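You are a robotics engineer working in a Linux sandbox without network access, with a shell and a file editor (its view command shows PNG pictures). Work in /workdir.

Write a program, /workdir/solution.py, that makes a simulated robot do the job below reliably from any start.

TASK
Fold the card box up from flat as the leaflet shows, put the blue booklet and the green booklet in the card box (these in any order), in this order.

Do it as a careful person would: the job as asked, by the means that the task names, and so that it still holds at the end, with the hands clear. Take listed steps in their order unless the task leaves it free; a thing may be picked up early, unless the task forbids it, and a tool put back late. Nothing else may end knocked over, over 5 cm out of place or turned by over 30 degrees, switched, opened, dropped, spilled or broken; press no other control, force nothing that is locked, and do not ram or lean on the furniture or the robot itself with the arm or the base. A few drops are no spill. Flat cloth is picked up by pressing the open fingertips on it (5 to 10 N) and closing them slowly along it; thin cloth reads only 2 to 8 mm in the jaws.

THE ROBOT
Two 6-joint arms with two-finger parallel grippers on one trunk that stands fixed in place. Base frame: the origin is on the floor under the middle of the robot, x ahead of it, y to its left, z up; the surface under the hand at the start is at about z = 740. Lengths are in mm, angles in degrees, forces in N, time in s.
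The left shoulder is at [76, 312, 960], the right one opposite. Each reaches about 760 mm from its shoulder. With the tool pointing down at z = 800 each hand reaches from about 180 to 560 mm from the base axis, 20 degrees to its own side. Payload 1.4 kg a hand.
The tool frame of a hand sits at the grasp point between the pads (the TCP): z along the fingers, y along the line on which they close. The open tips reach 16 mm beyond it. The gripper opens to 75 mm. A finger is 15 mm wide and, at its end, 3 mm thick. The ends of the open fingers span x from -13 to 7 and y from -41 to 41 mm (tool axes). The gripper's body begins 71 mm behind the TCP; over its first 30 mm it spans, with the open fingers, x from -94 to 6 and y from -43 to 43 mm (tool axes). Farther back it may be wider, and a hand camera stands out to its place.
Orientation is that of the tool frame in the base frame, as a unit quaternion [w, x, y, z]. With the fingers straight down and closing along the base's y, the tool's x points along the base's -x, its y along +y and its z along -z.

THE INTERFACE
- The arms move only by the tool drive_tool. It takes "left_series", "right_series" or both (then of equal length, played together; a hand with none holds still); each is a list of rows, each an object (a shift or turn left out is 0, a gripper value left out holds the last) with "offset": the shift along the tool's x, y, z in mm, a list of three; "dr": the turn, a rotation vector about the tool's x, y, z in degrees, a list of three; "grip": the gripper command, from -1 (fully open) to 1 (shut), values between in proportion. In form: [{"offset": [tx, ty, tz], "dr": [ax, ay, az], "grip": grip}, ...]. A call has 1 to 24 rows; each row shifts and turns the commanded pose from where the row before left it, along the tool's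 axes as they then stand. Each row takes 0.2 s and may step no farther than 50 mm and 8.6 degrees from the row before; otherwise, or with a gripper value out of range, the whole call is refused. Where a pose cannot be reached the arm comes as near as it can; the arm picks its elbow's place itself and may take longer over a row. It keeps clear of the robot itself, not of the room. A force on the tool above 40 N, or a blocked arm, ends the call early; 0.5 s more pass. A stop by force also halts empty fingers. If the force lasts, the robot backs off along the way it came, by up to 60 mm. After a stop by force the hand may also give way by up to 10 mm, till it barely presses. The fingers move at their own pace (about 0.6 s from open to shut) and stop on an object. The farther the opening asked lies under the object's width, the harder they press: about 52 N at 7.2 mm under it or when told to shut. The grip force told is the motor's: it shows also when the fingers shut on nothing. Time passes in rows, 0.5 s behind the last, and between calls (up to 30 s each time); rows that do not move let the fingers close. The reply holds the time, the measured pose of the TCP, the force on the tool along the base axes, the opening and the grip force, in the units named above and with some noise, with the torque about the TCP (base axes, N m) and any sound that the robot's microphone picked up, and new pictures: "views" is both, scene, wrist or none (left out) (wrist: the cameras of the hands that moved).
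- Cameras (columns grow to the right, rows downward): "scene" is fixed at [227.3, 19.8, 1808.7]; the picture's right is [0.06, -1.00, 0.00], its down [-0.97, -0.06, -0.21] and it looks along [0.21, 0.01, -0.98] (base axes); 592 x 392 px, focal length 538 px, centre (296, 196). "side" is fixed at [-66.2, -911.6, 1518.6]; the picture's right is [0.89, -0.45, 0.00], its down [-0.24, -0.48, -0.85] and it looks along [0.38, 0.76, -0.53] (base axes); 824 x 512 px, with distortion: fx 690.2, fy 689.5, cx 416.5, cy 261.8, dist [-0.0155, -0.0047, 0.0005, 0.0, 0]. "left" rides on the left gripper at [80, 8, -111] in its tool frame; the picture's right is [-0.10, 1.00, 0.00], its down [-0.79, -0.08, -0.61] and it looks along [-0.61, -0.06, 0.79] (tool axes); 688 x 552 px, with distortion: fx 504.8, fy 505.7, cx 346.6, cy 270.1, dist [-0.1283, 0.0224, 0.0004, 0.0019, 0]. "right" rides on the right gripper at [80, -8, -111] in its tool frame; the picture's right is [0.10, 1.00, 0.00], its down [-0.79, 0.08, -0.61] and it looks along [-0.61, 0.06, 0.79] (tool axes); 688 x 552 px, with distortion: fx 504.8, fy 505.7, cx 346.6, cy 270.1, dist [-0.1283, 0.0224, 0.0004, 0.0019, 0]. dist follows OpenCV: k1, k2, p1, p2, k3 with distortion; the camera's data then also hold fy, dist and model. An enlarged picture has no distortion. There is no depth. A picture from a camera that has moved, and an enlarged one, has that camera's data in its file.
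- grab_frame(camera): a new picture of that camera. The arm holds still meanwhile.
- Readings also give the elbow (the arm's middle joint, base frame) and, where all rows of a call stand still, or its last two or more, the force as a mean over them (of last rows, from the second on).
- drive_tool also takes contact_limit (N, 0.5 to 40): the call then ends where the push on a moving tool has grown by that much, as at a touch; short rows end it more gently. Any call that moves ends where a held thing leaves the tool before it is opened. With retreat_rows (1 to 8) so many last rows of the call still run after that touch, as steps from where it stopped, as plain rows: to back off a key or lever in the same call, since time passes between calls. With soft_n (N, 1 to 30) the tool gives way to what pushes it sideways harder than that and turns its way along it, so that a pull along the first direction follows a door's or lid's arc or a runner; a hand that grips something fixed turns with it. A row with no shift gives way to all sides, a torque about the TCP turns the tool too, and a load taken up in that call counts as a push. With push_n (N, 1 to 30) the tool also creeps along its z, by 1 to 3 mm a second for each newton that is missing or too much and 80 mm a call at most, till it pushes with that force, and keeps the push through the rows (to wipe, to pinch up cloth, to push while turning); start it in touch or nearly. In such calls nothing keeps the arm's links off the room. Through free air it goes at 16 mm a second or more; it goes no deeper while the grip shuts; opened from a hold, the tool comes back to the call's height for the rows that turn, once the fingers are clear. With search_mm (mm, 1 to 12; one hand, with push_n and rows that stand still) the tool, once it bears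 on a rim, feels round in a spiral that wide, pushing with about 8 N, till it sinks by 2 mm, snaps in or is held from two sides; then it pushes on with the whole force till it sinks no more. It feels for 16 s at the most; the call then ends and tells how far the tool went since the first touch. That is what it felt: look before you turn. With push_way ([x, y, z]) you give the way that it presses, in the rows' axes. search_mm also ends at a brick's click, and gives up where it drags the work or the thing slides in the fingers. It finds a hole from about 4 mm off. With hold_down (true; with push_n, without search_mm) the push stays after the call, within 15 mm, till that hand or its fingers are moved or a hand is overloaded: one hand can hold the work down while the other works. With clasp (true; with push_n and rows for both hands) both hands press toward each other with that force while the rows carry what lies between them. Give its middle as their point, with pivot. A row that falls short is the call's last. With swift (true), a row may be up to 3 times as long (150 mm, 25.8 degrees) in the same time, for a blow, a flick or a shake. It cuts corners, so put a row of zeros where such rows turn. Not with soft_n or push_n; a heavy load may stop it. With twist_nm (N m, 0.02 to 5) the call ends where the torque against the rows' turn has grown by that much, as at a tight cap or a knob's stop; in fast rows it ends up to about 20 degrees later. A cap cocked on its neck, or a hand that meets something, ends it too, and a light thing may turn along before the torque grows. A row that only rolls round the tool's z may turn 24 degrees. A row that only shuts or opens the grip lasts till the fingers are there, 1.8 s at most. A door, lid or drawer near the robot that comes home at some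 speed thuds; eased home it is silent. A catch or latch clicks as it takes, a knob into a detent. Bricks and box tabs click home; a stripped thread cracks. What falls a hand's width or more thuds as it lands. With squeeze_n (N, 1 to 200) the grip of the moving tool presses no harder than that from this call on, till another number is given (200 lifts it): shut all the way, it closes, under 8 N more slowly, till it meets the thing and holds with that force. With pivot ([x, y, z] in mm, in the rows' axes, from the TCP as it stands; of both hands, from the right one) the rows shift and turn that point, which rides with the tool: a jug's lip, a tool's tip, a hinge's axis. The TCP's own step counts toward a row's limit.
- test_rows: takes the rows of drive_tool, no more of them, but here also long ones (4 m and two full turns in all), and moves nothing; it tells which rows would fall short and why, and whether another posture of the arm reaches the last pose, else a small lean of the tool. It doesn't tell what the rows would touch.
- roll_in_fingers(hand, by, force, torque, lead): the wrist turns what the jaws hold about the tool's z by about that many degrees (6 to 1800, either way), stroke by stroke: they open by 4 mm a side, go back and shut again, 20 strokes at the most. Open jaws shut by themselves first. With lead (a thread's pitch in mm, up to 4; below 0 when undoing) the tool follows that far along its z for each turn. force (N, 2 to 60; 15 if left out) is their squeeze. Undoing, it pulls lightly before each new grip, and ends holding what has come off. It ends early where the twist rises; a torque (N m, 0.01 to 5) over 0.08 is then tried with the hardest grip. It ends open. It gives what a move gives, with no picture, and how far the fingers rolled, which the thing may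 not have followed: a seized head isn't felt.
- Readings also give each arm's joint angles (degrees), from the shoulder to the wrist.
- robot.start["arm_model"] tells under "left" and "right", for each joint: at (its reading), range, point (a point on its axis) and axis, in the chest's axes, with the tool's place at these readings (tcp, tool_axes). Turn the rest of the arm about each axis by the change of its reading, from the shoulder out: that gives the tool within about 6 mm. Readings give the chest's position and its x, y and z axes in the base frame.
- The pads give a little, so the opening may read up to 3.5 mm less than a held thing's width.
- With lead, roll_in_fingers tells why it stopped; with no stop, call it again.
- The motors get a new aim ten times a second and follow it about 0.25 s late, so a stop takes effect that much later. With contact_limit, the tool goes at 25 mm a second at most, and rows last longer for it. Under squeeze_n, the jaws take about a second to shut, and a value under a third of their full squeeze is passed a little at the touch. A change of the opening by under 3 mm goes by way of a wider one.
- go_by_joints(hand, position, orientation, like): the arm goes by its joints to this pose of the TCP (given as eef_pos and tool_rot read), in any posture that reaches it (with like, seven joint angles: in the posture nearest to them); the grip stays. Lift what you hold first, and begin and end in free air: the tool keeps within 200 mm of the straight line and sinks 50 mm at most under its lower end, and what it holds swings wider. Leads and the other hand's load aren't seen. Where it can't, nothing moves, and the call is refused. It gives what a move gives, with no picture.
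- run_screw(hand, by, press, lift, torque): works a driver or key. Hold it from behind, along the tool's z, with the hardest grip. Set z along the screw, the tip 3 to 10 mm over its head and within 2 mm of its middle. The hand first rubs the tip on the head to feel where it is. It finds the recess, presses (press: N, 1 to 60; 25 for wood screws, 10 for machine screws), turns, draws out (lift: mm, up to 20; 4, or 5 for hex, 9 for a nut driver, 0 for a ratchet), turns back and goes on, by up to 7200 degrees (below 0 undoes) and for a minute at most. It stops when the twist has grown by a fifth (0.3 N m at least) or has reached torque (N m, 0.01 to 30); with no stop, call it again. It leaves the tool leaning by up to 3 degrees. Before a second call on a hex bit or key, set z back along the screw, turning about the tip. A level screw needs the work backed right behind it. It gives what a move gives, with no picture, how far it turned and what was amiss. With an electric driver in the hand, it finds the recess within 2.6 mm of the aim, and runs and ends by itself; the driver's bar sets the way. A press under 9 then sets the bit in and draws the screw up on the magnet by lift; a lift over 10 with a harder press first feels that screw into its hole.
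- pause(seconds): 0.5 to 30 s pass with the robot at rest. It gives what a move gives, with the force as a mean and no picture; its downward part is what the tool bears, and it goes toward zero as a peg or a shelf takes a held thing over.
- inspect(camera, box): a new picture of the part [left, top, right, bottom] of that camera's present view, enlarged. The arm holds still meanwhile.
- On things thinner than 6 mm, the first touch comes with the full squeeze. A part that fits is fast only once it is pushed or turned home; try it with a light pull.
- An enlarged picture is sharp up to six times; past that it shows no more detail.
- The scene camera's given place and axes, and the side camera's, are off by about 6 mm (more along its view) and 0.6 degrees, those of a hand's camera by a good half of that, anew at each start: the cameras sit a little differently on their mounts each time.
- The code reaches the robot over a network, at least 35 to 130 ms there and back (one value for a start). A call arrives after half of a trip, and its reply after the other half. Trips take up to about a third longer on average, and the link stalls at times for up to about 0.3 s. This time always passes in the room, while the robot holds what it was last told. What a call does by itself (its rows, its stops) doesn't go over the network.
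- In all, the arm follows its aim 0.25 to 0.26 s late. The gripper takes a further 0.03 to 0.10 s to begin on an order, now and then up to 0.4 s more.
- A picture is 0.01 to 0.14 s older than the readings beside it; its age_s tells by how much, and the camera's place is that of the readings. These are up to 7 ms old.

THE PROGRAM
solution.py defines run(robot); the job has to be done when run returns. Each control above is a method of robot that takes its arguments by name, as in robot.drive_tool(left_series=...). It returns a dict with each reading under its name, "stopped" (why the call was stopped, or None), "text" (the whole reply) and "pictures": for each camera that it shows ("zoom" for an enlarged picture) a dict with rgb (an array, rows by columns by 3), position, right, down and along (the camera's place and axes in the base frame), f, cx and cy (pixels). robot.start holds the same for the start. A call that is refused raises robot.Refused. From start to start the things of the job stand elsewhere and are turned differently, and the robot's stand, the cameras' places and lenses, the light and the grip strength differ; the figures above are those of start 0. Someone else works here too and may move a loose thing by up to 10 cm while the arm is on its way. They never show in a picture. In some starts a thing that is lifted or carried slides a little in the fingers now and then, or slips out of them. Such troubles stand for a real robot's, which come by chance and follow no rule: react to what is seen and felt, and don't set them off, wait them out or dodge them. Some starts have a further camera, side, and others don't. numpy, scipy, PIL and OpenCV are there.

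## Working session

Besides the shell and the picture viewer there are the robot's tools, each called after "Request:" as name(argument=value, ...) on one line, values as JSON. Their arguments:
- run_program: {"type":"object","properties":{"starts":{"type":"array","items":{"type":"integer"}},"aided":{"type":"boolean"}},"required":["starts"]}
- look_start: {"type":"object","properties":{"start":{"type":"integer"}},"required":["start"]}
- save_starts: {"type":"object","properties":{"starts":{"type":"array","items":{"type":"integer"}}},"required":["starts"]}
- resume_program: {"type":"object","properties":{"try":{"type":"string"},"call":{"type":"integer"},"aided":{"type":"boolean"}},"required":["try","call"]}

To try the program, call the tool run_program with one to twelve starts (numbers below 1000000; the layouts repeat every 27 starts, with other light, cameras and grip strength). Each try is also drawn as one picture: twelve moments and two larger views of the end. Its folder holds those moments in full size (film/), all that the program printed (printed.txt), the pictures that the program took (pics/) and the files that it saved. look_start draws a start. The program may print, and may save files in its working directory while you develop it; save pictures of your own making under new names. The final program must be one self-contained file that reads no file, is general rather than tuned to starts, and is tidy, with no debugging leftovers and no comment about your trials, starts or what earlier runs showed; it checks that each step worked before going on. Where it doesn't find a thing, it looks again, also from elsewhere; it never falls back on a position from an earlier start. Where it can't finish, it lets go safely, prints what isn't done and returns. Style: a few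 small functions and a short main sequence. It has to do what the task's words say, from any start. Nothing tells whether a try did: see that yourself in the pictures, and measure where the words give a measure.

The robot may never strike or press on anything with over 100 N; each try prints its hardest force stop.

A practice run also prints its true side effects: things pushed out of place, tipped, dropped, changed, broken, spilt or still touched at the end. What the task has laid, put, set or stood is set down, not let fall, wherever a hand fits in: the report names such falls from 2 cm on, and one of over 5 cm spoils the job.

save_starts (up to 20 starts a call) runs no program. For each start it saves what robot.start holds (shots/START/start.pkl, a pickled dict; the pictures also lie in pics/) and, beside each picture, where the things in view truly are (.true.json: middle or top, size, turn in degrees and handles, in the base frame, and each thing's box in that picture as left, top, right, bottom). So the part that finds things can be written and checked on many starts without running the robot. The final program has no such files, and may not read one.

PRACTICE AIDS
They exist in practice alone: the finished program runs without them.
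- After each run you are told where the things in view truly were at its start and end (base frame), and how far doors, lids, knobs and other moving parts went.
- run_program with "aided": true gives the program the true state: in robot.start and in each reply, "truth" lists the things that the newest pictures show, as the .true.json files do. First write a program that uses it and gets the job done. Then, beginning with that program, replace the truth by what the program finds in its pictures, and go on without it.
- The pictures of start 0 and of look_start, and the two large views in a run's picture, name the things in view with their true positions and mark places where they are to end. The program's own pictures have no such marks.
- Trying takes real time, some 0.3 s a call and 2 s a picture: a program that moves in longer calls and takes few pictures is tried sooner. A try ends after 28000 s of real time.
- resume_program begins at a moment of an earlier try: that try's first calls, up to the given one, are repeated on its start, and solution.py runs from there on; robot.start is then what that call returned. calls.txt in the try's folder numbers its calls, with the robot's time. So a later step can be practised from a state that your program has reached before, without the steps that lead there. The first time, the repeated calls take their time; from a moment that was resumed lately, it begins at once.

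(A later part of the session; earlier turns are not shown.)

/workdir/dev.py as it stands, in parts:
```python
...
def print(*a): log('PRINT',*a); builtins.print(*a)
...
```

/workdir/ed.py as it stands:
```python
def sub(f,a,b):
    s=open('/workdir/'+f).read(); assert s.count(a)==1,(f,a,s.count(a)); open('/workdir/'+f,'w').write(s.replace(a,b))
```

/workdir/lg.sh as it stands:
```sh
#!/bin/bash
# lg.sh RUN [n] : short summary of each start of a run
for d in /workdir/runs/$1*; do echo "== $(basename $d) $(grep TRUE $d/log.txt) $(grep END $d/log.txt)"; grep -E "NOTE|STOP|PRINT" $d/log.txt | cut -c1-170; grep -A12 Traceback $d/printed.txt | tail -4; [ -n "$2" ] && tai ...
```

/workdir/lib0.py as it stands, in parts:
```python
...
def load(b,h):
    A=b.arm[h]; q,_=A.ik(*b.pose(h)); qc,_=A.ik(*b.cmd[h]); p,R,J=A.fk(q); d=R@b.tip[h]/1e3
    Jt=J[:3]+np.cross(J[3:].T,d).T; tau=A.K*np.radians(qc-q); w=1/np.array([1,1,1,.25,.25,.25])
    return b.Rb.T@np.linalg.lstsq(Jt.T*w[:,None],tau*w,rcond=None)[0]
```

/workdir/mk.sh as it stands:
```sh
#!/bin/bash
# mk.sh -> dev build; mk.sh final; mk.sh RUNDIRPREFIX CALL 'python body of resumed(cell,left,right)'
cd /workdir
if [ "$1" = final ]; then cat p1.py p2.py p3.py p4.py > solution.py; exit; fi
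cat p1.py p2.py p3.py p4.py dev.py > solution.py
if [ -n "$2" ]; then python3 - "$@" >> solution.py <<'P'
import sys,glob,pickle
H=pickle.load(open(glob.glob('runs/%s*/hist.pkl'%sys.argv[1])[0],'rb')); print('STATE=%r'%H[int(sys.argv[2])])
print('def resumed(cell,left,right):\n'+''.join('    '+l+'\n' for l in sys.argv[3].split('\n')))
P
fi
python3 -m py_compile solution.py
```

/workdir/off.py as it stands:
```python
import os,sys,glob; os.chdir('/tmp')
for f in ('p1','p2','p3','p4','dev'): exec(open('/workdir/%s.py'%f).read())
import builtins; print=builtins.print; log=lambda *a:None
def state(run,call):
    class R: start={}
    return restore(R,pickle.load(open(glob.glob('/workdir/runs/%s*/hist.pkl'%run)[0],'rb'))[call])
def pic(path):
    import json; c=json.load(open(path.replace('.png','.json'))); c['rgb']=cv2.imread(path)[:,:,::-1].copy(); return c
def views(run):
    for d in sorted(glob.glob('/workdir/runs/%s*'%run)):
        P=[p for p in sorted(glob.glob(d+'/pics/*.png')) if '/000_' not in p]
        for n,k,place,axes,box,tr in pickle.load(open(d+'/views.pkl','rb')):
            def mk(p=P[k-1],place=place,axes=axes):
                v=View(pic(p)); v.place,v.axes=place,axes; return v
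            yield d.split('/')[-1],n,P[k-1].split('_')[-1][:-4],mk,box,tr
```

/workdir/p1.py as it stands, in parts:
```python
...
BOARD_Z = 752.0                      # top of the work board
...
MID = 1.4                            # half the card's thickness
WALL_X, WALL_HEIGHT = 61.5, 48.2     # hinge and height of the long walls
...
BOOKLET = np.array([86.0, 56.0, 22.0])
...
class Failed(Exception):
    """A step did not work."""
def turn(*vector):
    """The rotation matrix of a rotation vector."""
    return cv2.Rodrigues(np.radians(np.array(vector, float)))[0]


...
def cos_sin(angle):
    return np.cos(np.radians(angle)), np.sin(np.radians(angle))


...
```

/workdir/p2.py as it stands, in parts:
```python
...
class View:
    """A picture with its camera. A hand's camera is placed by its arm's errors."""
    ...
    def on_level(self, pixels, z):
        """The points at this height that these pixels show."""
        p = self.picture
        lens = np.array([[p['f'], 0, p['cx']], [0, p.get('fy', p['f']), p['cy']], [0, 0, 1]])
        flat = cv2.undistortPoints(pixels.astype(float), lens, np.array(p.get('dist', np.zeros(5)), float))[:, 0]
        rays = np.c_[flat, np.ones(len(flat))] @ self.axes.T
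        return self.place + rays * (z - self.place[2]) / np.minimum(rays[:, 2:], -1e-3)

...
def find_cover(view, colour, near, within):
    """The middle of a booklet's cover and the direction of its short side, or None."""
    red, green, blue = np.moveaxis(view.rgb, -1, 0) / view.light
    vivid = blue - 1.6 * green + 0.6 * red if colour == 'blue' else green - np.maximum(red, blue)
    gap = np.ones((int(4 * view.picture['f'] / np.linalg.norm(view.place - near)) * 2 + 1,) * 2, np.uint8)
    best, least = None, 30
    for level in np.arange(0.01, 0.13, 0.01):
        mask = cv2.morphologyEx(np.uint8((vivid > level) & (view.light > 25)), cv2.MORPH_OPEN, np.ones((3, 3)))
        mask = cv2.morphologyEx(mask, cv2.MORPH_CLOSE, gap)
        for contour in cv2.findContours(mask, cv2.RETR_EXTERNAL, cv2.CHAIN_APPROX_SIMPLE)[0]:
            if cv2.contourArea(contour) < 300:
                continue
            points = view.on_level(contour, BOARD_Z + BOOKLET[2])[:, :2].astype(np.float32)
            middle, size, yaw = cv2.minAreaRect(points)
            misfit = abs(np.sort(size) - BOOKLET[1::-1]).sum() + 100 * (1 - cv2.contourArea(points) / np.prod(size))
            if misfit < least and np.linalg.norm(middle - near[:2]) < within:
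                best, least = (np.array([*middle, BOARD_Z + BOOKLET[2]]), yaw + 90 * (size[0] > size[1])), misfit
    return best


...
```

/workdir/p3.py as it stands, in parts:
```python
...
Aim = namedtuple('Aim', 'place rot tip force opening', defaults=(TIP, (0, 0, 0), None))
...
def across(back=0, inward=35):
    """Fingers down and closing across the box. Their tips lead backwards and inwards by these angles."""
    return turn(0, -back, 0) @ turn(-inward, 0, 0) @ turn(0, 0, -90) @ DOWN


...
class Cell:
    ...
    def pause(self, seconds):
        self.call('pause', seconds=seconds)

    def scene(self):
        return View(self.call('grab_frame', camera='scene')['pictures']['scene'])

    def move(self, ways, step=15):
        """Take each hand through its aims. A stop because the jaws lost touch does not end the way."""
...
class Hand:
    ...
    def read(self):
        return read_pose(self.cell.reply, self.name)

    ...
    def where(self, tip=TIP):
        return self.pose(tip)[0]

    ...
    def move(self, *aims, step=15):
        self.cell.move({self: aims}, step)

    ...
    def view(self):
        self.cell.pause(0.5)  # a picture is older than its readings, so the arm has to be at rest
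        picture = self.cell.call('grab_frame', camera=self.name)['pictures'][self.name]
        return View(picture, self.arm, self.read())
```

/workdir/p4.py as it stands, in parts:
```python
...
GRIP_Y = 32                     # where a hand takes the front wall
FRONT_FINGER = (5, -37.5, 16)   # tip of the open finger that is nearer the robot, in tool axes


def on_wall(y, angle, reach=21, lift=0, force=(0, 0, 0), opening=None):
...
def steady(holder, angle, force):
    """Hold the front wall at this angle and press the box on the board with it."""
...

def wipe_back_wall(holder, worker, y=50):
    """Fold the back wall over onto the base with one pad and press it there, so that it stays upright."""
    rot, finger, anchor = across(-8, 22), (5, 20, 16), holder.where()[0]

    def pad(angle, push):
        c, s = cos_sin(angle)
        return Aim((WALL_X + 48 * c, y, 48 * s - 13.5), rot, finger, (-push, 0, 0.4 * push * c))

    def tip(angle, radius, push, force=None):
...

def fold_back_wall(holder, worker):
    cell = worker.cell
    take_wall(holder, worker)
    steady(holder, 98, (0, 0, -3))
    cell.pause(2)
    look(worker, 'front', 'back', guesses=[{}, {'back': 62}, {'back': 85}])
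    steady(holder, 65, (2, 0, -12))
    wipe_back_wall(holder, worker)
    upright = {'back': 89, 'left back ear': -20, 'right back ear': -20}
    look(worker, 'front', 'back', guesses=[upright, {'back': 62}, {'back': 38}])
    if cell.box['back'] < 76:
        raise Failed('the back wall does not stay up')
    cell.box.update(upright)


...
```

View /workdir/view/a.png

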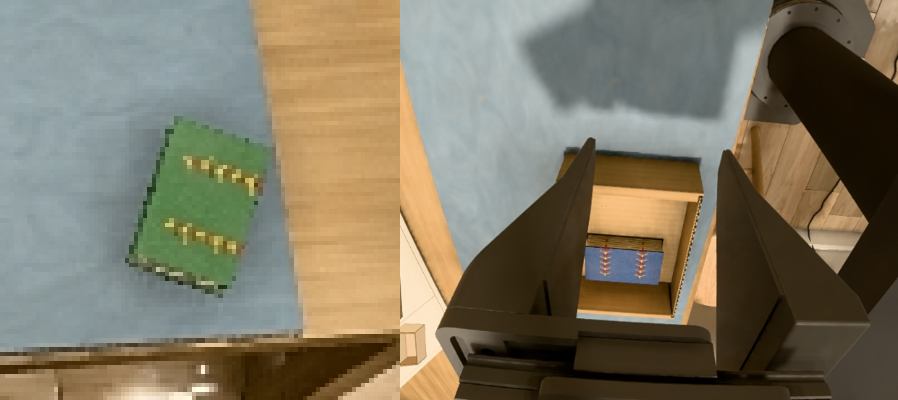

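```bash
cd /workdir; cat > t16.py <<'E'
exec(open('/workdir/off.py').read())
import json
def cands(view, colour, near, within):
    red, green, blue = np.moveaxis(view.rgb, -1, 0) / view.light
    vivid = blue - 1.6 * green + 0.6 * red if colour == 'blue' else green - np.maximum(red, blue)
    gap = np.ones((int(4 * view.picture['f'] / np.linalg.norm(view.place - near)) * 2 + 1,) * 2, np.uint8); out=[]
    for level in np.arange(0.01, 0.13, 0.01):
        mask = cv2.morphologyEx(np.uint8((vivid > level) & (view.light > 25)), cv2.MORPH_OPEN, np.ones((3, 3)))
        mask = cv2.morphologyEx(mask, cv2.MORPH_CLOSE, gap)
        for contour in cv2.findContours(mask, cv2.RETR_EXTERNAL, cv2.CHAIN_APPROX_SIMPLE)[0]:
            if cv2.contourArea(contour) < 300: continue
            points = view.on_level(contour, BOARD_Z + BOOKLET[2])[:, :2].astype(np.float32)
            middle, size, yaw = cv2.minAreaRect(points); A=np.prod(size)
            if np.linalg.norm(middle - near[:2]) < within:
                out.append((middle,yaw + 90 * (size[0] > size[1]),abs(np.sort(size) - BOOKLET[1::-1]).sum(),1-cv2.contourArea(points)/A,1-cv2.contourArea(cv2.convexHull(points))/A))
    return out
D=[]
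for n in range(40):
    S=pickle.load(open('/workdir/shots/%d/start.pkl'%n,'rb')); v=View(S['pictures']['scene']); T=json.load(open(glob.glob('/workdir/shots/%d/pics/*scene.true.json'%n)[0]))
    T={t['name']:t for t in (T if isinstance(T,list) else T.get('things') or T.get('truth'))}
    for col in ('blue','green'):
        t=T.get(col+' booklet'); D.append(('shot%d'%n,col,'scene',t and np.array(t['centre'][:2]),t and t['yaw'],cands(v,col,np.array([420,20,752.]),520)))
for run,n,cam,mk,box,t in views('06[4-8]'):
    if isinstance(box,tuple) and t:
        st=pickle.loads(pickle.load(open('/workdir/runs/%s/hist.pkl'%run,'rb'))[n-1]); c0,y0,m0,my0=st[-1]; p=turn(0,0,my0-y0)@(np.array(t['centre'])-c0)+m0
        D.append(('%s:%d'%(run,n),box[0],cam,p[:2],t['yaw']+my0-y0,cands(mk(),*box)))
pickle.dump(D,open('/tmp/covers.pkl','wb'))
E
python3 t16.py; cat > t17.py <<'E'
import pickle,numpy as np
D=pickle.load(open('/tmp/covers.pkl','rb'))
for nm,f in (('old',lambda c:c[2]+100*c[3]),('hull',lambda c:c[2]+100*c[4]),('mix',lambda c:c[2]+70*c[4]+30*c[3])):
  for kind in ('shot','scene','wrist'):
    good=[];bad=[];err=[];ye=[];miss=[]
    for name,col,cam,p,yaw,cs in D:
        k='shot' if name.startswith('shot') else 'scene' if cam=='scene' else 'wrist'
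        if k!=kind: continue
        ok=[c for c in cs if p is not None and np.linalg.norm(c[0]-p)<35]; no=[c for c in cs if not any(c is o for o in ok)]
        if no: bad.append(min(map(f,no)))
        if ok:
            b=min(ok,key=f); good.append(f(b))
            if f(b)<30: err.append(np.linalg.norm(b[0]-p)); ye.append(abs((yaw-b[1]+90)%180-90))
            else: miss.append((name,col[0],round(f(b))))
        elif p is not None: miss.append((name,col[0],None))
    print(nm,kind,len(good),'score pct',np.percentile(good,[50,90]).round(),'err',np.percentile(err,[50,90,100]).round(1),'yaw',np.percentile(ye,[50,90,100]).round(1),'false',np.sort(bad)[:4].round(),'miss',len(miss),miss[:12] if nm=='mix' or kind!='shot' else '')
E
python3 t17.py
```

```text
old shot 72 score pct [17. 34.] err [11.5 19.4 28. ] yaw [0.8 2.5 4.7] false [48. 52. 56. 59.] miss 20 
old scene 60 score pct [12. 20.] err [ 1.9  6.4 10.5] yaw [0.5 1.6 2.9] false [59. 60. 64. 68.] miss 0 []
old wrist 60 score pct [ 9. 16.] err [ 5.1  9.3 19.3] yaw [0.4 0.9 1.4] false [ 92. 102. 106. 109.] miss 0 []
hull shot 72 score pct [ 8. 18.] err [11.5 20.3 28. ] yaw [0.8 3.3 5. ] false [24. 43. 43. 44.] miss 13 
hull scene 60 score pct [6. 8.] err [1.9 6.4 8.6] yaw [0.5 1.5 4. ] false [30. 39. 40. 43.] miss 0 []
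hull wrist 60 score pct [ 7. 12.] err [ 5.2  9.3 19.3] yaw [0.4 0.9 2.5] false [50. 75. 87. 89.] miss 0 []
mix shot 72 score pct [12. 22.] err [10.8 20.1 28. ] yaw [0.8 2.8 4.5] false [32. 47. 47. 48.] miss 13 [('shot0', 'g', 41), ('shot5', 'g', None), ('shot8', 'g', 40), ('shot14', 'g', None), ('shot17', 'b', 41), ('shot21', 'b', None), ('shot22', 'g', None), ('shot23', 'b', 69), ('shot23', 'g', None), ('shot25', 'g', 48), ('shot27', 'b', None), ('shot30', 'b', None)]
mix scene 60 score pct [ 8. 12.] err [1.9 6.4 8.6] yaw [0.5 1.8 4. ] false [40. 48. 50. 51.] miss 0 []
mix wrist 60 score pct [ 8. 14.] err [ 5.1  9.3 19.3] yaw [0.5 0.9 1.4] false [66. 80. 97. 99.] miss 0 []
```

```bash
cd /workdir; python3 - <<'E'
from ed import sub
sub('p2.py','''            misfit = abs(np.sort(size) - BOOKLET[1::-1]).sum() + 100 * (1 - cv2.contourArea(points) / np.prod(size))
''','''            area = 0.7 * cv2.contourArea(cv2.convexHull(points)) + 0.3 * cv2.contourArea(points)  # stitches notch it
            misfit = abs(np.sort(size) - BOOKLET[1::-1]).sum() + 100 * (1 - area / np.prod(size))
''')
E
./mk.sh
```

```text
(no output)
```

Request:
run_program(starts=[126], aided=true)

```text
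start 126: the program ran to its end; ended at 457 s after 284 calls; force stops 0; side effects: none; picture: runs/070_start126/film.png
truly, at the start (base frame, mm): card box middle [421.0, -13.0, 753.0], turned -90.0 degrees; blue booklet middle [460.0, 257.0, 763.0], turned -30.0 degrees; card box inside top [425.0, -13.0, 755.0], turned -90.0 degrees; green booklet middle [320.0, -280.0, 763.0], turned 20.0 degrees; card box right front ear middle [338.0, -130.0, 753.0], turned to 0.0 degrees (shut 90.0, open 0.0); card box left front ear middle [336.0, 104.0, 753.0], turned to 0.0 degrees (shut 90.0, open 0.0); card box left outer wall middle [421.0, 105.0, 753.0], turned to 0.0 degrees (shut 90.0, open 0.0); card box left wall top middle [421.0, 132.0, 753.0], turned to 0.0 degrees (shut 90.0, open 0.0); card box right outer wall middle [422.0, -130.0, 753.0], turned to 0.0 degrees (shut 90.0, open 0.0); card box front wall middle [336.0, -13.0, 753.0], turned to 0.0 degrees (shut 90.0, open 0.0); card box right wall top middle [422.0, -157.0, 753.0], turned to 0.0 degrees (shut 90.0, open 0.0); card box left inner wall middle [420.0, 159.0, 753.0], turned to 0.0 degrees (shut 90.0, open 0.0); card box right inner wall middle [422.0, -184.0, 753.0], turned to 0.0 degrees (shut 90.0, open 0.0); blue work board middle [411.0, -13.0, 746.0], turned -90.0 degrees; card box left back ear middle [505.0, 105.0, 753.0], turned to 0.0 degrees (shut 90.0, open 0.0); card box right back ear middle [506.0, -129.0, 753.0], turned to 0.0 degrees (shut 90.0, open 0.0)
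truly, at the end (base frame, mm): card box middle [394.0, -13.0, 753.0], turned -87.0 degrees; blue booklet middle [393.0, 27.0, 766.0], turned -87.0 degrees; card box inside top [398.0, -12.0, 755.0], turned -87.0 degrees; green booklet middle [398.0, -47.0, 766.0], turned 92.0 degrees; blue paste cloth middle [582.0, -620.0, 767.0], its own corners [[643.0, -620.0, 755.0], [602.0, -696.0, 746.0], [651.0, -654.0, 746.0], [542.0, -529.0, 741.0]], 20% lying open; card box right front ear middle [363.0, -104.0, 777.0], turned to 89.5 degrees (shut 90.0, open 0.0); card box right wall top middle [398.0, -103.0, 802.0], turned to 80.7 degrees (shut 90.0, open 0.0); card box right outer wall middle [398.0, -106.0, 778.0], turned to 89.5 degrees (shut 90.0, open 0.0); card box right inner wall middle [398.0, -99.0, 779.0], turned to 98.3 degrees (shut 90.0, open 0.0); card box right back ear middle [434.0, -101.0, 777.0], turned to 89.5 degrees (shut 90.0, open 0.0)
truly, parts that move: card box right front ear turns from 90 (shut) to 0 (open) degrees: 0 at the start, 0 to 159.3 on the way, 89.5 at the end; card box left front ear turns from 90 (shut) to 0 (open) degrees: 0 at the start, 0 to 157.5 on the way, 89.5 at the end; card box left outer wall turns from 90 (shut) to 0 (open) degrees: 0 at the start, 0 to 90.7 on the way, 89.5 at the end; card box left wall top turns from 90 (shut) to 0 (open) degrees: 0 at the start, 0 to 99.6 on the way, 81.1 at the end; card box right outer wall turns from 90 (shut) to 0 (open) degrees: 0 at the start, 0 to 90.6 on the way, 89.5 at the end; card box front wall turns from 90 (shut) to 0 (open) degrees: 0 at the start, 0 to 96.9 on the way, 89.2 at the end; card box right wall top turns from 90 (shut) to 0 (open) degrees: 0 at the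 start, 0 to 100 on the way, 80.7 at the end; card box left inner wall turns from 90 (shut) to 0 (open) degrees: 0 at the start, 0 to 104.9 on the way, 97.9 at the end
Trying to fold the back wall: stopped in row 1 (left hand): the arm was blocked; the commanded pose is now the measured one
```

```bash
cd /workdir; ./lg.sh 070 | grep -v STOP; grep -E "wipe_back|NOTE|FIT.*back" runs/070_start126/log.txt | head -36 | cut -c1-130
```

```text
== 070_start126 TRUE [421 -13 753] END 284  [-1 40 13] [4 -34 13]
   NOTE 82 stopped in row 1 (left hand): the arm was blocked; the commanded pose is now the measured one
PRINT Trying to fold the back wall: stopped in row 1 (left hand): the arm was blocked; the commanded pose is now the measured one
   NOTE 164 stopped in row 3 (left hand): the held thing left the tool; the commanded pose is now the measured one
   NOTE 172 heard: click, click
   NOTE 228 heard: click, click
73 FIT n [119, 120, 84] front 95.5/93.5 back 31.8/36.4 [391.5 -14.3 1.3] box[0.2 0.3 -0.1] t2
75 wipe_back:19 l [117 50 14] e [2 0 3] op40.0  box[-1.8 -1.7 -0.1]
76 wipe_back:21 l [63 52 35] e [-3 2 1] op40.4 fw74 bw68 box[-2.8 -1.7 -0.1] t9
77 wipe_back:27 l [61 52 35] e [4 2 1] op40.4 bw70 box[-2.8 -1.7 -0.1] t9
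78 wipe_back:27 l [59 52 35] e [5 2 2] op40.4  box[-2.8 -1.7 -0.1] t9
79 wipe_back:27 l [58 52 35] e [4 2 2] op40.4 bw73 box[-2.8 -1.7 -0.1] t9
80 wipe_back:27 l [56 53 32] e [5 3 0] op40.7 bw75 box[-2.8 -0.7 -0.1] t8
81 wipe_back:27 l [55 53 32] e [5 3 -1] op40.7  box[-3.8 -0.7 0.9] t8
   NOTE 82 stopped in row 1 (left hand): the arm was blocked; the commanded pose is now the measured one
107 FIT n [133, 129, 129] front 97.9/96.9 back 42.7/41.4 [389.4 -13.4 2.7] box[0.3 -0.6 0.5]
109 wipe_back:19 l [110 48 21] e [0 -2 3] op39.8  box[0.3 -0.6 0.5]
110 wipe_back:21 l [65 53 35] e [-1 3 0] op40.5 fw67 bw79 box[0.3 -0.6 0.5] t3
111 wipe_back:27 l [63 52 35] e [5 2 1] op40.1 bw80 box[0.3 -0.6 0.5] t3
112 wipe_back:27 l [61 53 34] e [5 3 0] op40.6 bw82 box[0.3 -0.6 0.5] t3
113 wipe_back:27 l [59 53 34] e [4 3 0] op40.6 bw87 box[-0.7 0.4 0.5] t2
114 wipe_back:27 l [51 53 31] e [-1 3 -3] op40.6 bw104 box[-0.7 0.4 0.5]
115 wipe_back:27 l [47 53 26] e [3 3 -5] op40.2 fw65 bw115 box[-0.7 0.4 0.5]
116 wipe_back:27 l [42 53 24] e [4 3 -5] op40.4 bw128 box[-0.7 0.4 0.5]
117 wipe_back:27 l [39 54 21] e [8 4 -4] op40.5 bw134 box[-0.7 0.4 0.5]
118 wipe_back:27 l [38 53 20] e [11 3 -1] op40.2 lbe-1 rbe-1 bw136 box[-0.7 0.4 0.5]
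119 wipe_back:27 l [38 53 20] e [12 3 -1] op40.4  box[-0.7 0.4 0.5]
120 wipe_back:32 l [37 54 18] e [3 4 -3] op40.5 lbe-5 rbe-5 bw139 box[-0.7 0.4 0.5]
121 wipe_back:32 l [34 56 15] e [2 6 -4] op40.3 lbe-10 rbe-10 bw142 box[-0.7 0.4 0.5]
122 wipe_back:32 l [32 56 13] e [2 6 -2] op40.1 lbe-16 rbe-16 bw144 box[-0.7 0.4 0.5]
125 wipe_back:35 l [50 149 118] e [0 -1 -2] op40.2 lbe-11 rbe-28 bw87 box[-0.7 0.4 0.5]
129 FIT n [150, 116, 105] front 65.8/64.9 back 88.4/87.5 [388.8 -12.4 2.9] box[-0.2 -0.7 0.2]
   NOTE 164 stopped in row 3 (left hand): the held thing left the tool; the commanded pose is now the measured one
   NOTE 172 heard: click, click
   NOTE 228 heard: click, click
```

```bash
cd /workdir; sed -n '/^6[6-9] /,/^7[5] /p' runs/070_start126/log.txt | cut -c1-130; grep -E "^(9[0-9]|10[0-8]) " runs/070_start126/log.txt | cut -c1-130; for d in runs/06[678]*; do echo $(basename $d) $(grep -E "FIT.*back" $d/log.txt | head -1 | grep -oP 'back \S+') '|' $(grep "wipe_back:19" $d/log.txt | head -1| cut -d' ' -f4-11) '|' $(grep "wipe_back:21" $d/log.txt | head -1 | cut -d' ' -f4-10,12- | sed 's/box\[.*\]//') '|' $(grep -c "wipe_back:27" $d/log.txt); done
```

```text
66 raise_fro:12 l [50 127 118] e [0 -3 -2] op0.0 fw6 box[20.1 -4.7 1] t49
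67 raise_fro:14 r [-91 29 29] e [11 -3 6] op2.1 fw68 bw36 box[-22.9 -1.8 2] t3
68 steady:5 r [-51 29 29] e [6 0 -1] op2.1 fw93 box[7.3 -1.9 1] t2
70 look:6 l [1 165 129] e [1 0 -1] op0.0  box[6.3 -2.9 1] t2
71 look:7 l op74.9  box[6.3 -2.9 1] t2
73 FIT n [119, 120, 84] front 95.5/93.5 back 31.8/36.4 [391.5 -14.3 1.3] box[0.2 0.3 -0.1] t2
74 steady:5 r [-74 28 22] e [0 4 -4] op2.1 fw65 box[-1.8 -1.7 -0.1]
75 wipe_back:19 l [117 50 14] e [2 0 3] op40.0  box[-1.8 -1.7 -0.1]
90 FIT n [234, 240]  [370.7 -50.9 2.1] box[21 35.9 0]
91 look:6 r [2 164 132] e [2 -1 2] op29.9  box[21 35.9 0]
92 look:7 r op75.1  box[21 35.9 0]
94 FIT n [149, 149, 147] front 56.5/53.5 [389.5 -15.3 2.1] box[2.2 0.2 0.1]
95 look:6 r [1 165 130] e [1 0 0] op75.1  box[2.2 0.2 0.1]
96 look:7 r op75.1  box[2.2 0.2 0.1]
98 FIT n [118, 115, 117] front 56.9/53.5 [389.3 -15.2 2.1] box[2.4 0.1 0.1]
99 take_wall:7 r [-75 32 18] e [-2 0 -1] op40.0  box[2.4 0.1 0.1]
100 take_wall:8 r op2.1  box[2.3 2.1 1.1]
101 steady:5 r [-63 30 24] e [1 0 -2] op2.1 fw83 box[0.4 1.1 1.1]
102 steady:5 r [-58 29 23] e [1 -1 -1] op2.1 fw96 box[0.4 1.1 1.1]
104 look:6 l [1 165 131] e [1 0 1] op68.5  box[0.4 1.1 1.1]
105 look:7 l op75.0  box[0.4 1.1 1.1]
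107 FIT n [133, 129, 129] front 97.9/96.9 back 42.7/41.4 [389.4 -13.4 2.7] box[0.3 -0.6 0.5]
108 steady:5 r [-71 34 20] e [0 3 -2] op2.1 fw65 box[0.3 -0.6 0.5]
066_start17 back 36.2/37.0 | [114 51 17] e [1 1 2] op40.1 | [67 52 36] e [1 2 1] fw67 bw73 t4 | 10
066_start5 back 35.1/36.0 | [111 50 14] e [-2 0 0] op39.9 | [70 52 37] e [4 2 3] fw67 bw80 t3 | 9
066_start7 back 35.0/36.8 | [115 51 16] e [2 1 3] op40.0 | [68 52 37] e [3 2 2] fw68 bw73 t5 | 10
066_start8 back 41.1/37.5 | [111 52 21] e [1 2 4] op40.1 | [68 52 37] e [2 2 3] fw67 bw78 t2 | 10
067_start0 back 37.0/35.9 | [115 52 18] e [3 2 3] op40.4 | [70 54 37] e [4 4 2] fw68 bw72 t4 | 10
067_start3 back 31.1/37.0 | [116 51 14] e [1 1 3] op40.2 | [66 52 36] e [0 2 1] fw70 bw70 t6 | 10
067_start4 back 34.9/37.1 | [115 50 15] e [1 0 2] op39.7 | [66 53 35] e [0 3 0] fw70 bw72 t5 | 10
067_start8 back 37.8/37.2 | [114 51 19] e [2 1 4] op39.9 | [66 53 36] e [0 3 2] fw68 bw75 t4 | 10
068_start10 back 33.8/36.6 | [115 51 16] e [1 1 3] op40.0 | [66 55 36] e [1 5 1] fw69 bw74 t5 | 9
068_start11 back 32.2/37.2 | [115 49 16] e [0 -1 4] op40.0 | [65 54 35] e [-1 4 1] fw70 bw72 t5 | 10
068_start12 back 32.7/36.9 | [116 50 14] e [1 0 3] op39.5 | [66 52 36] e [0 2 1] fw70 bw72 t6 | 10
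068_start14 back 27.8/37.1 | [119 50 12] e [2 0 4] op40.1 | [64 56 34] e [-2 6 0] fw71 bw68 t5 | 9
068_start9 back 32.1/35.8 | [115 50 13] e [0 0 2] op39.7 | [67 52 37] e [2 2 2] fw71 bw69 t6 | 9
```

```bash
cd /workdir; python3 - <<'E'
from ed import sub
s=open('p4.py').read()
a=s.index('def wipe_back_wall'); b=s.index('def fold_back_wall')
new='''def on_back_wall(x, z, force=(0, 0, 0), y=50):
    """The tip of the open finger that is farther from the robot."""
    return Aim((x, y, z), across(-8, 22), BACK_FINGER, force, 40)


def raise_back_wall(hand):
    """Draw the back wall upright by its edge, with one pad."""
    def pad(angle, push):
        c, s = cos_sin(angle)
        return on_back_wall(WALL_X + 48 * c, 48 * s - 13.5, (-push, 0, 0.4 * push * c))

    rest = min(hand.cell.box['back'], 85)
    c, s = cos_sin(rest)
    hand.move(on_back_wall(74 + 48 * c, 75), on_back_wall(74 + 48 * c, max(7, 48 * s - 14)), step=25)
    hand.move(*[pad(*point) for point in np.linspace((rest, 1.5), (85, 4), 5)], step=12)


def press_back_wall(holder, worker):
    """Push the raised back wall over onto the base and press it there, so that it springs back to upright."""
    hinge = WALL_X - holder.where()[0]  # from the holder, which goes along when the box is pushed

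    def tip(angle, radius, push, force=None):
        c, s = cos_sin(angle)
        return on_back_wall(holder.where()[0] + hinge + radius * c, MID + radius * s, force or (-push * s, 0, push * c))

    def polar():
        x, _, z = worker.where(BACK_FINGER) - (holder.where()[0] + hinge, 0, MID)
        return np.degrees(np.arctan2(z, x)) % 360, np.hypot(x, z)

    push, radius, (angle, now) = 4, 33, polar()
    for _ in range(22):
        if angle > 150 or push > (9 if angle > 122 else 12):
            break
        goal = angle + 11
        worker.move(tip(goal, radius, push))
        angle, now = polar()
        push, radius = max(2, push + 0.127 * (goal - angle)), np.clip(radius + (33 - now) / 2, 26, 40)
    for force in (14, 19, 23, 26, 29):
        if 122 < angle < 157:  # folded further, it would lean in and jam its ears
            worker.move(tip(angle + 3, 34, 0, (-4, 0, -force)), step=6)
            angle, _ = polar()
    worker.cell.pause(4)
    worker.move(*[tip(min(back, angle), 33, push) for back, push in ((150, 5), (120, 2), (90, 0))],
                on_back_wall(78, 35), on_back_wall(78, 75), on_back_wall(50, 120, y=150))
    if angle < 150:
        raise Failed('the back wall did not go over')


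'''
open('p4.py','w').write(s[:a]+new+s[b:])
sub('p4.py','''    steady(holder, 65, (2, 0, -12))
    wipe_back_wall(holder, worker)
''','''    steady(holder, 85, (1, 0, -12))  # the front crease then holds the base down
    raise_back_wall(worker)
    steady(holder, 65, (2, 0, -12))  # out of the worker's way
    press_back_wall(holder, worker)
''')
sub('p4.py','''FRONT_FINGER = (5, -37.5, 16)   # tip of the open finger that is nearer the robot, in tool axes
''','''FRONT_FINGER = (5, -37.5, 16)   # tip of the open finger that is nearer the robot, in tool axes
BACK_FINGER = (5, 20, 16)       # tip of the other one, at an opening of 40
''')
sub('p4.py','''def on_back_wall(x, z, force=(0, 0, 0), y=50):
    """The tip of the open finger that is farther from the robot."""
''','''def on_back_wall(x, z, force=(0, 0, 0), y=50):
''')
E
./mk.sh 070_start126 67 'fold_back_wall(right,left)'
```

```text
(no output)
```

Request:
resume_program(try="070_start126", call=67, aided=true)

```text
start 126: the program ran to its end; ended at 154 s after 20 calls; force stops 0; side effects: order box front is still touched; order box back is still touched; picture: runs/071_start126/film.png
truly, at the start (base frame, mm): card box middle [421.0, -13.0, 753.0], turned -90.0 degrees; blue booklet middle [460.0, 257.0, 763.0], turned -30.0 degrees; card box inside top [425.0, -13.0, 755.0], turned -90.0 degrees; green booklet middle [320.0, -280.0, 763.0], turned 20.0 degrees; card box right front ear middle [338.0, -130.0, 753.0], turned to 0.0 degrees (shut 90.0, open 0.0); card box left front ear middle [336.0, 104.0, 753.0], turned to 0.0 degrees (shut 90.0, open 0.0); card box left outer wall middle [421.0, 105.0, 753.0], turned to 0.0 degrees (shut 90.0, open 0.0); card box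 left wall top middle [421.0, 132.0, 753.0], turned to 0.0 degrees (shut 90.0, open 0.0); card box right outer wall middle [422.0, -130.0, 753.0], turned to 0.0 degrees (shut 90.0, open 0.0); card box front wall middle [336.0, -13.0, 753.0], turned to 0.0 degrees (shut 90.0, open 0.0); card box right wall top middle [422.0, -157.0, 753.0], turned to 0.0 degrees (shut 90.0, open 0.0); card box left inner wall middle [420.0, 159.0, 753.0], turned to 0.0 degrees (shut 90.0, open 0.0); card box right inner wall middle [422.0, -184.0, 753.0], turned to 0.0 degrees (shut 90.0, open 0.0); blue work board middle [411.0, -13.0, 746.0], turned -90.0 degrees; card box left back ear middle [505.0, 105.0, 753.0], turned to 0.0 degrees (shut 90.0, open 0.0); card box right back ear middle [506.0, -129.0, 753.0], turned to 0.0 degrees (shut 90.0, open 0.0)
truly, at the end (base frame, mm): card box middle [391.0, -9.0, 754.0], turned -87.0 degrees; blue booklet middle [460.0, 257.0, 763.0], turned -30.0 degrees; card box inside top [395.0, -9.0, 756.0], turned -87.0 degrees; green booklet middle [320.0, -280.0, 763.0], turned 20.0 degrees; card box front wall middle [319.0, -13.0, 777.0], turned to 64.6 degrees (shut 90.0, open 0.0); card box back wall middle [458.0, -5.0, 777.0], turned to 77.2 degrees (shut 90.0, open 0.0); card box left back ear middle [451.0, 111.0, 776.0], turned to 0.2 degrees (shut 90.0, open 0.0); blue work board middle [411.0, -13.0, 746.0], turned -90.0 degrees; card box left outer wall middle [384.0, 108.0, 755.0], turned to 0.8 degrees (shut 90.0, open 0.0); card box right front ear middle [326.0, -130.0, 775.0], turned to 0.0 degrees (shut 90.0, open 0.0); card box left wall top middle [383.0, 136.0, 756.0], turned to -0.0 degrees (shut 90.0, open 0.0);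 card box right outer wall middle [397.0, -126.0, 754.0], turned to 0.9 degrees (shut 90.0, open 0.0); card box left inner wall middle [381.0, 163.0, 756.0], turned to -0.0 degrees (shut 90.0, open 0.0); card box left front ear middle [313.0, 104.0, 776.0], turned to 0.0 degrees (shut 90.0, open 0.0); card box right wall top middle [399.0, -153.0, 755.0], turned to -0.0 degrees (shut 90.0, open 0.0); card box right inner wall middle [400.0, -180.0, 755.0], turned to -0.0 degrees (shut 90.0, open 0.0)
truly, parts that move: card box right front ear turns from 90 (shut) to 0 (open) degrees: 0 at the start, 0 to 0 on the way, 0 at the end; card box left front ear turns from 90 (shut) to 0 (open) degrees: 0 at the start, 0 to 0 on the way, 0 at the end; card box left outer wall turns from 90 (shut) to 0 (open) degrees: 0 at the start, 0 to 1 on the way, 0.8 at the end; card box left wall top turns from 90 (shut) to 0 (open) degrees: 0 at the start, 0 to 0 on the way, -0 at the end; card box right outer wall turns from 90 (shut) to 0 (open) degrees: 0 at the start, 0 to 1.5 on the way, 0.9 at the end; card box front wall turns from 90 (shut) to 0 (open) degrees: 0 at the start, 0 to 93.1 on the way, 64.6 at the end; card box right wall top turns from 90 (shut) to 0 (open) degrees: 0 at the start, 0 to 0 on the way, -0 at the end; card box left inner wall turns from 90 (shut) to 0 (open) degrees: 0 at the start, 0 to 0 on the way, -0 at the end
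Not done: stopped in row 4 (left hand): the arm was blocked; the commanded pose is now the measured one
```

```bash
cd /workdir; cut -c1-130 $(ls -d runs/071* | tail -1)/log.txt
```

```text
68 steady:5 r [-50 29 30] e [7 0 0] op2.1 fw92 bw36 box[8.3 -2.8 1] t2
70 look:6 l [0 165 129] e [0 0 -1] op0.0  box[7.3 -2.9 1] t2
71 look:7 l op74.8  box[7.3 -2.9 1] t2
73 FIT n [127, 124, 74] front 95.3/93.1 back 30.7/36.4 [392.6 -14.7 1.4] box[0.1 0.6 -0.2] t2
74 steady:5 r [-64 28 24] e [0 4 -6] op2.1 fw85 box[-0.9 -2.4 0.8]
75 raise_bac:8 l [116 48 13] e [1 -2 3] op39.9  box[-0.9 -2.4 0.8]
76 raise_bac:9 l [64 55 34] e [-1 5 -1] op40.6 fw90 bw72 box[-1.9 -1.4 0.8] t5
77 steady:5 r [-73 30 22] e [-2 2 0] op2.1 fw70 box[-2.9 -1.4 0.8] t6
78 press_bac:17 l [60 55 34] e [3 5 0] op40.5 bw75 box[-2.9 -1.4 0.8] t6
79 press_bac:17 l [59 55 33] e [6 5 0] op40.5 bw77 box[-2.9 -1.4 0.8] t6
80 press_bac:17 l [57 55 33] e [5 5 -1] op40.3  box[-2.9 -1.4 0.8] t6
81 press_bac:17 l [56 55 33] e [6 5 -1] op40.6 bw79 box[-2.9 -1.4 0.8] t6
82 press_bac:17 l [54 55 31] e [5 5 -3] op41.0 bw84 box[-2.9 -1.4 0.8] t5
83 press_bac:17 l [48 56 28] e [2 6 -6] op41.0 fw68 bw99 box[-2.9 -0.4 1.8] t4
84 press_bac:17 l [46 57 21] e [7 7 -11] op41.0 fw65 bw110 box[-2.9 -0.4 1.8]
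85 press_bac:17 l [45 57 19] e [13 7 -9] op40.7 bw115 box[-2.9 -0.4 1.8]
86 press_bac:22 l [46 58 15] e [10 8 -11] op40.4  box[-2.9 -0.4 1.8]
   NOTE 87 stopped in row 4 (left hand): the arm was blocked; the commanded pose is now the measured one
   STOP 87 stopped in row 4 (left hand): the arm was blocked; the commanded pose 
PRINT Not done: stopped in row 4 (left hand): the arm was blocked; the commanded pose is now the measured one
END 87 fw64 rfe0 row0 lbe0 rwt0 lfe0 lwt0 low0 liw0 riw0 rbe0 [68 266 8] [-72 -271 8]
```

View /workdir/runs/071_start126/film.png

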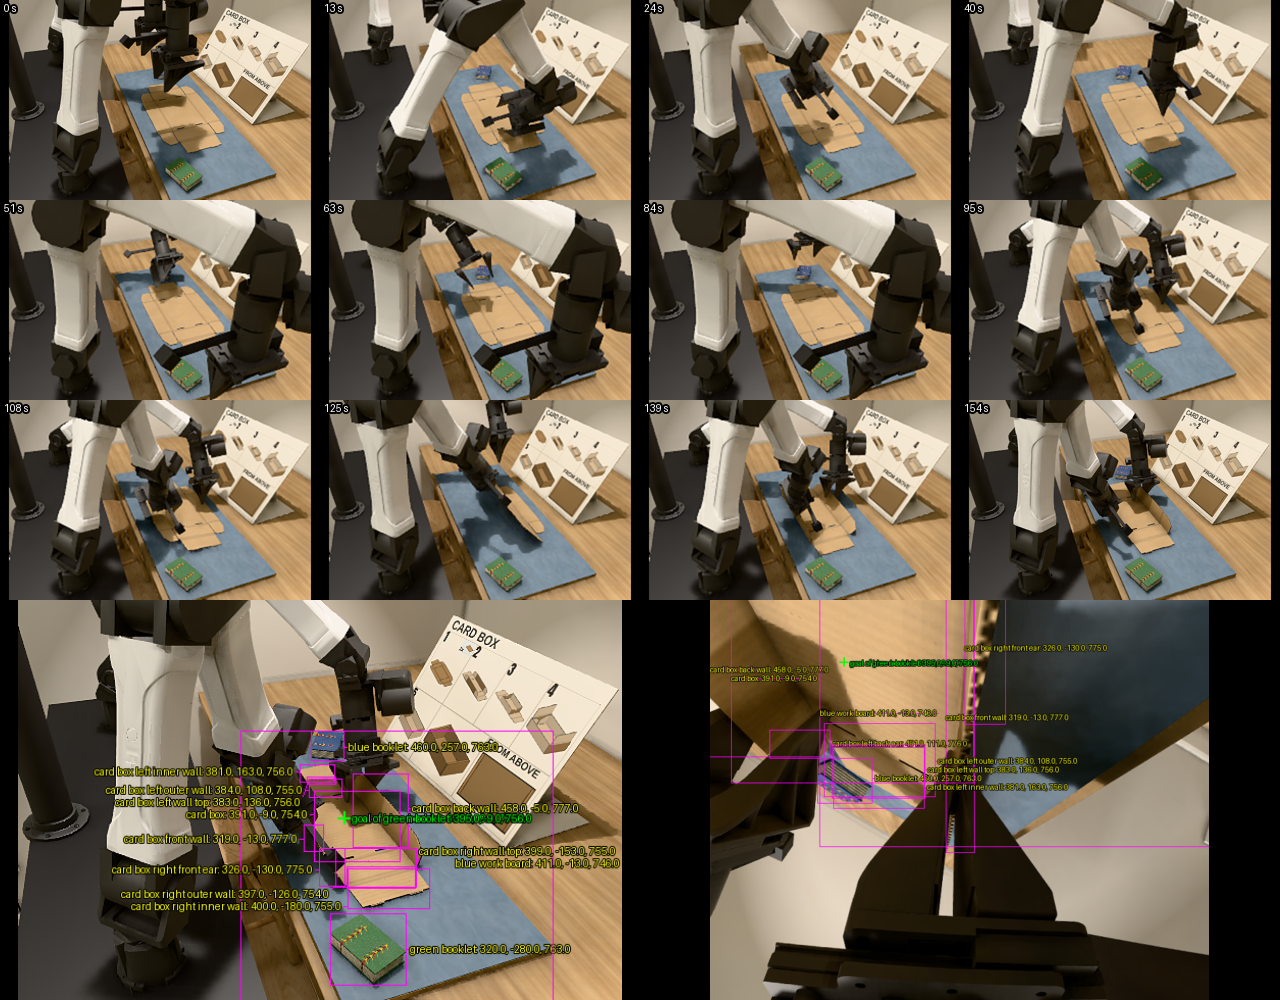

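```bash
cd /workdir; for r in 068_start9 067_start3; do grep -E "wipe_back" runs/$r/log.txt | cut -c1-100 | sed 's/box\[.*\]//; s/wipe_back//; s/op4[01].[0-9]//'; done; tail -3 runs/071_start126/calls.txt
```

```text
75 :19 l [115 50 13] e [0 0 2] op39.7  
76 :21 l [67 52 37] e [2 2 2] op39.9 fw71 bw69  t6
77 :27 l [64 52 37] e [4 2 3]  bw73  t7
78 :27 l [62 52 36] e [4 2 3]  bw76  t6
79 :27 l [60 53 33] e [4 3 2]  bw79  t5
80 :27 l [59 53 33] e [5 3 1]  fw69  t5
81 :27 l [57 53 33] e [4 3 0]  bw82  t5
82 :27 l [45 58 28] e [-6 8 -4]  bw101  t3
83 :27 l [43 58 22] e [5 8 -7]  fw65 bw110 
84 :27 l [41 58 21] e [11 8 -7]  bw116 
85 :27 l [37 58 19] e [11 8 -7]  bw125 
86 :32 l [35 59 16] e [4 9 -7]  bw136 
87 :32 l [32 60 14] e [5 10 -4]  rbe-5 lbe-5 bw139 
88 :32 l [31 60 11] e [4 10 -3] op39.9 rbe-9 lbe-9 bw141 
90 :35 l [51 150 118] e [1 0 -2] op39.7 rbe-17 lbe-4 bw84 
75 :19 l [116 51 14] e [1 1 3]   
76 :21 l [66 52 36] e [0 2 1]  fw70 bw70  t6
77 :27 l [62 53 35] e [3 3 0]  bw76  t5
78 :27 l [60 53 34] e [4 3 1]  bw79  t4
79 :27 l [58 53 34] e [5 3 0]  fw69 bw81  t4
80 :27 l [56 54 31] e [4 4 -2]  bw85  t3
81 :27 l [49 55 29] e [0 5 -5]  fw67 bw97  t2
82 :27 l [44 55 25] e [4 5 -7]  bw109 
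83 :27 l [41 56 23] e [8 6 -6]  fw65 bw118 
84 :27 l [37 56 20] e [8 6 -6]  bw129 
85 :27 l [36 56 18] e [11 6 -2]  bw135 
86 :27 l [35 56 18] e [12 6 0]  lbe-2 rbe-2 
87 :32 l [34 56 17] e [3 6 -2]  lbe-4 bw138 rbe-4 
88 :32 l [31 57 14] e [1 7 -3]  lbe-8 bw141 rbe-8 
89 :32 l [30 58 13] e [1 8 -1]  lbe-14 bw144 rbe-14 
91 :35 l [50 149 118] e [0 -1 -2]  lbe-10 bw86 rbe-26 
85 150.1 s drive_tool
86 151.7 s drive_tool
87 153.7 s drive_tool
```

```bash
cd /workdir; ./mk.sh 071_start126 73 'steady(right, 85, (1, 0, -12))
hand=left
def pad(angle, push):
    c, s = cos_sin(angle)
    return on_back_wall(WALL_X + 48 * c, 48 * s - 13.5, (-push, 0, 0.4 * push * c))
rest=36; c, s = cos_sin(rest)
hand.move(on_back_wall(74 + 48 * c, 75), on_back_wall(74 + 48 * c, max(7, 48 * s - 14)), step=25)
def rep():
    t=TR["card box"]["tilt"]; b=TR["card box back wall"]["now"]; w=hand.where(BACK_FINGER); h=123*np.sin(np.radians(t))+1.4
    log("    tilt",t,"bw",b,"edge z %.0f depth %.0f"%(h+48*np.sin(np.radians(b+t)),h+48*np.sin(np.radians(b+t))-w[2]),"F",cell.reply["left_contact_force"])
for point in np.linspace((rest, 1.5), (85, 4), 9):
    hand.move(pad(*point),step=12); rep()
for x,z,fx,fz in ((62,34,5,-1),(58,34,6,-1.5),(54,33,6.5,-2),(50,32,7,-2.5),(46,31,7,-3)):
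    hand.move(on_back_wall(x,z,(-fx,0,fz))); rep()'
```

```text
(no output)
```

Request:
resume_program(try="071_start126", call=73, aided=true)

```text
start 126: the program ran to its end; ended at 150 s after 16 calls; force stops 0; side effects: order box front is still touched; order box back is still touched; picture: runs/072_start126/film.png
truly, at the start (base frame, mm): card box middle [421.0, -13.0, 753.0], turned -90.0 degrees; blue booklet middle [460.0, 257.0, 763.0], turned -30.0 degrees; card box inside top [425.0, -13.0, 755.0], turned -90.0 degrees; green booklet middle [320.0, -280.0, 763.0], turned 20.0 degrees; card box right front ear middle [338.0, -130.0, 753.0], turned to 0.0 degrees (shut 90.0, open 0.0); card box left front ear middle [336.0, 104.0, 753.0], turned to 0.0 degrees (shut 90.0, open 0.0); card box left outer wall middle [421.0, 105.0, 753.0], turned to 0.0 degrees (shut 90.0, open 0.0); card box left wall top middle [421.0, 132.0, 753.0], turned to 0.0 degrees (shut 90.0, open 0.0); card box right outer wall middle [422.0, -130.0, 753.0], turned to 0.0 degrees (shut 90.0, open 0.0); card box front wall middle [336.0, -13.0, 753.0], turned to 0.0 degrees (shut 90.0, open 0.0); card box right wall top middle [422.0, -157.0, 753.0], turned to 0.0 degrees (shut 90.0, open 0.0); card box left inner wall middle [420.0, 159.0, 753.0], turned to 0.0 degrees (shut 90.0, open 0.0); card box right inner wall middle [422.0, -184.0, 753.0], turned to 0.0 degrees (shut 90.0, open 0.0); blue work board middle [411.0, -13.0, 746.0], turned -90.0 degrees; card box left back ear middle [505.0, 105.0, 753.0], turned to 0.0 degrees (shut 90.0, open 0.0); card box right back ear middle [506.0, -129.0, 753.0], turned to 0.0 degrees (shut 90.0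, open 0.0)
truly, at the end (base frame, mm): card box middle [385.0, -12.0, 754.0], turned -87.0 degrees; blue booklet middle [460.0, 257.0, 763.0], turned -30.0 degrees; card box inside top [389.0, -12.0, 755.0], turned -87.0 degrees; green booklet middle [320.0, -280.0, 763.0], turned 20.0 degrees; card box front wall middle [322.0, -15.0, 778.0], turned to 86.6 degrees (shut 90.0, open 0.0); card box left back ear middle [435.0, 108.0, 776.0], turned to 0.2 degrees (shut 90.0, open 0.0); card box back wall middle [440.0, -9.0, 777.0], turned to 103.4 degrees (shut 90.0, open 0.0); card box left outer wall middle [379.0, 106.0, 754.0], turned to 0.5 degrees (shut 90.0, open 0.0); blue work board middle [411.0, -13.0, 746.0], turned -90.0 degrees; card box right front ear middle [328.0, -132.0, 776.0], turned to 0.0 degrees (shut 90.0, open 0.0); card box left wall top middle [377.0, 133.0, 754.0], turned to -0.0 degrees (shut 90.0, open 0.0); card box right outer wall middle [391.0, -129.0, 754.0], turned to 0.8 degrees (shut 90.0, open 0.0); card box left front ear middle [316.0, 102.0, 776.0], turned to 0.0 degrees (shut 90.0, open 0.0); card box left inner wall middle [376.0, 160.0, 754.0], turned to -0.0 degrees (shut 90.0, open 0.0); card box right wall top middle [392.0, -157.0, 754.0], turned to -0.0 degrees (shut 90.0, open 0.0); card box right back ear middle [447.0, -126.0, 776.0], turned to 0.2 degrees (shut 90.0, open 0.0)
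truly, parts that move: card box right front ear turns from 90 (shut) to 0 (open) degrees: 0 at the start, 0 to 0 on the way, 0 at the end; card box left front ear turns from 90 (shut) to 0 (open) degrees: 0 at the start, 0 to 0 on the way, 0 at the end; card box left outer wall turns from 90 (shut) to 0 (open) degrees: 0 at the start, 0 to 0.5 on the way, 0.5 at the end; card box left wall top turns from 90 (shut) to 0 (open) degrees: 0 at the start, 0 to 0 on the way, -0 at the end; card box right outer wall turns from 90 (shut) to 0 (open) degrees: 0 at the start, 0 to 0.9 on the way, 0.8 at the end; card box front wall turns from 90 (shut) to 0 (open) degrees: 0 at the start, 0 to 93.1 on the way, 86.6 at the end; card box right wall top turns from 90 (shut) to 0 (open) degrees: 0 at the start, 0 to 0 on the way, -0 at the end; card box left inner wall turns from 90 (shut) to 0 (open) degrees: 0 at the start, 0 to 0 on the way, -0 at the end
```

```bash
cd /workdir; cut -c1-130 $(ls -d runs/072* | tail -1)/log.txt | sed 's/box\[.*\]//; s/resumed:[0-9]*//; s/op4[01].[0-9]//' | tr '\n' ' ' | sed 's/ \([0-9][0-9]  [lr] \)/\n\1/g'
```

```text
74 steady:5 r [-65 28 24] e [-1 4 -6] op1.9 fw85 bw36 
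75  l [114 50 17] e [1 0 3] op39.9  
76  l [95 54 11] e [-6 4 -3]  bw40      tilt 0 bw 40.2 edge z 32 depth 21 F [6.2, -1.4, -2.0]
77  l [91 54 16] e [-7 4 -3]  bw44      tilt 1 bw 44.5 edge z 38 depth 22 F [0.9, 0.3, -2.0]
78  l [89 54 18] e [-5 4 -4]  bw47      tilt 1 bw 47.0 edge z 39 depth 21 F [1.6, 0.9, -1.8]
79  l [85 54 22] e [-4 4 -3]  fw87 bw50  t2     tilt 2 bw 50.8 edge z 44 depth 22 F [-1.0, 2.0, -1.1]
80  l [82 54 26] e [-3 4 -3]  bw54  t3     tilt 3 bw 54.2 edge z 48 depth 23 F [4.0, -0.2, 0.4]
81  l [78 54 29] e [-2 4 -2]  bw58  t3     tilt 3 bw 58.4 edge z 50 depth 21 F [4.3, -0.3, -0.6]
82  l [74 54 31] e [-2 4 -2]  bw64  t3     tilt 3 bw 64.0 edge z 52 depth 21 F [4.9, -0.5, -0.4]
83  l [70 54 33] e [-1 4 -1]  bw68  t3     tilt 3 bw 68.3 edge z 53 depth 21 F [9.9, -0.8, -0.7]
84  l [65 54 33] e [-1 4 -1]  bw74  t3     tilt 3 bw 74.2 edge z 55 depth 22 F [5.1, 0.9, 0.8]
85  l [59 55 31] e [-3 5 -3]  bw79  t2     tilt 2 bw 79.4 edge z 53 depth 22 F [8.6, 0.3, 0.2]
86  l [52 57 28] e [-6 7 -6]  bw81      tilt 1 bw 81.6 edge z 51 depth 23 F [0.9, 3.7, 0.7]
87  l [50 57 27] e [-4 7 -6]  bw85      tilt 0 bw 85.6 edge z 49 depth 22 F [9.0, 1.7, 0.0]
88  l [47 57 27] e [-3 7 -5]  bw92      tilt 0 bw 92.8 edge z 49 depth 23 F [10.1, 1.6, 1.6]
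89  l [42 57 26] e [-4 7 -5]  bw103      tilt 0 bw 103.4 edge z 48 depth 22 F [3.9, 2.3, 1.1] END 89 rfe0 row0 rwt0 lfe0 liw0 lwt0 bw103 low0 riw0 lbe0 rbe0 [75 269 9] [-65 -268 9] 
```

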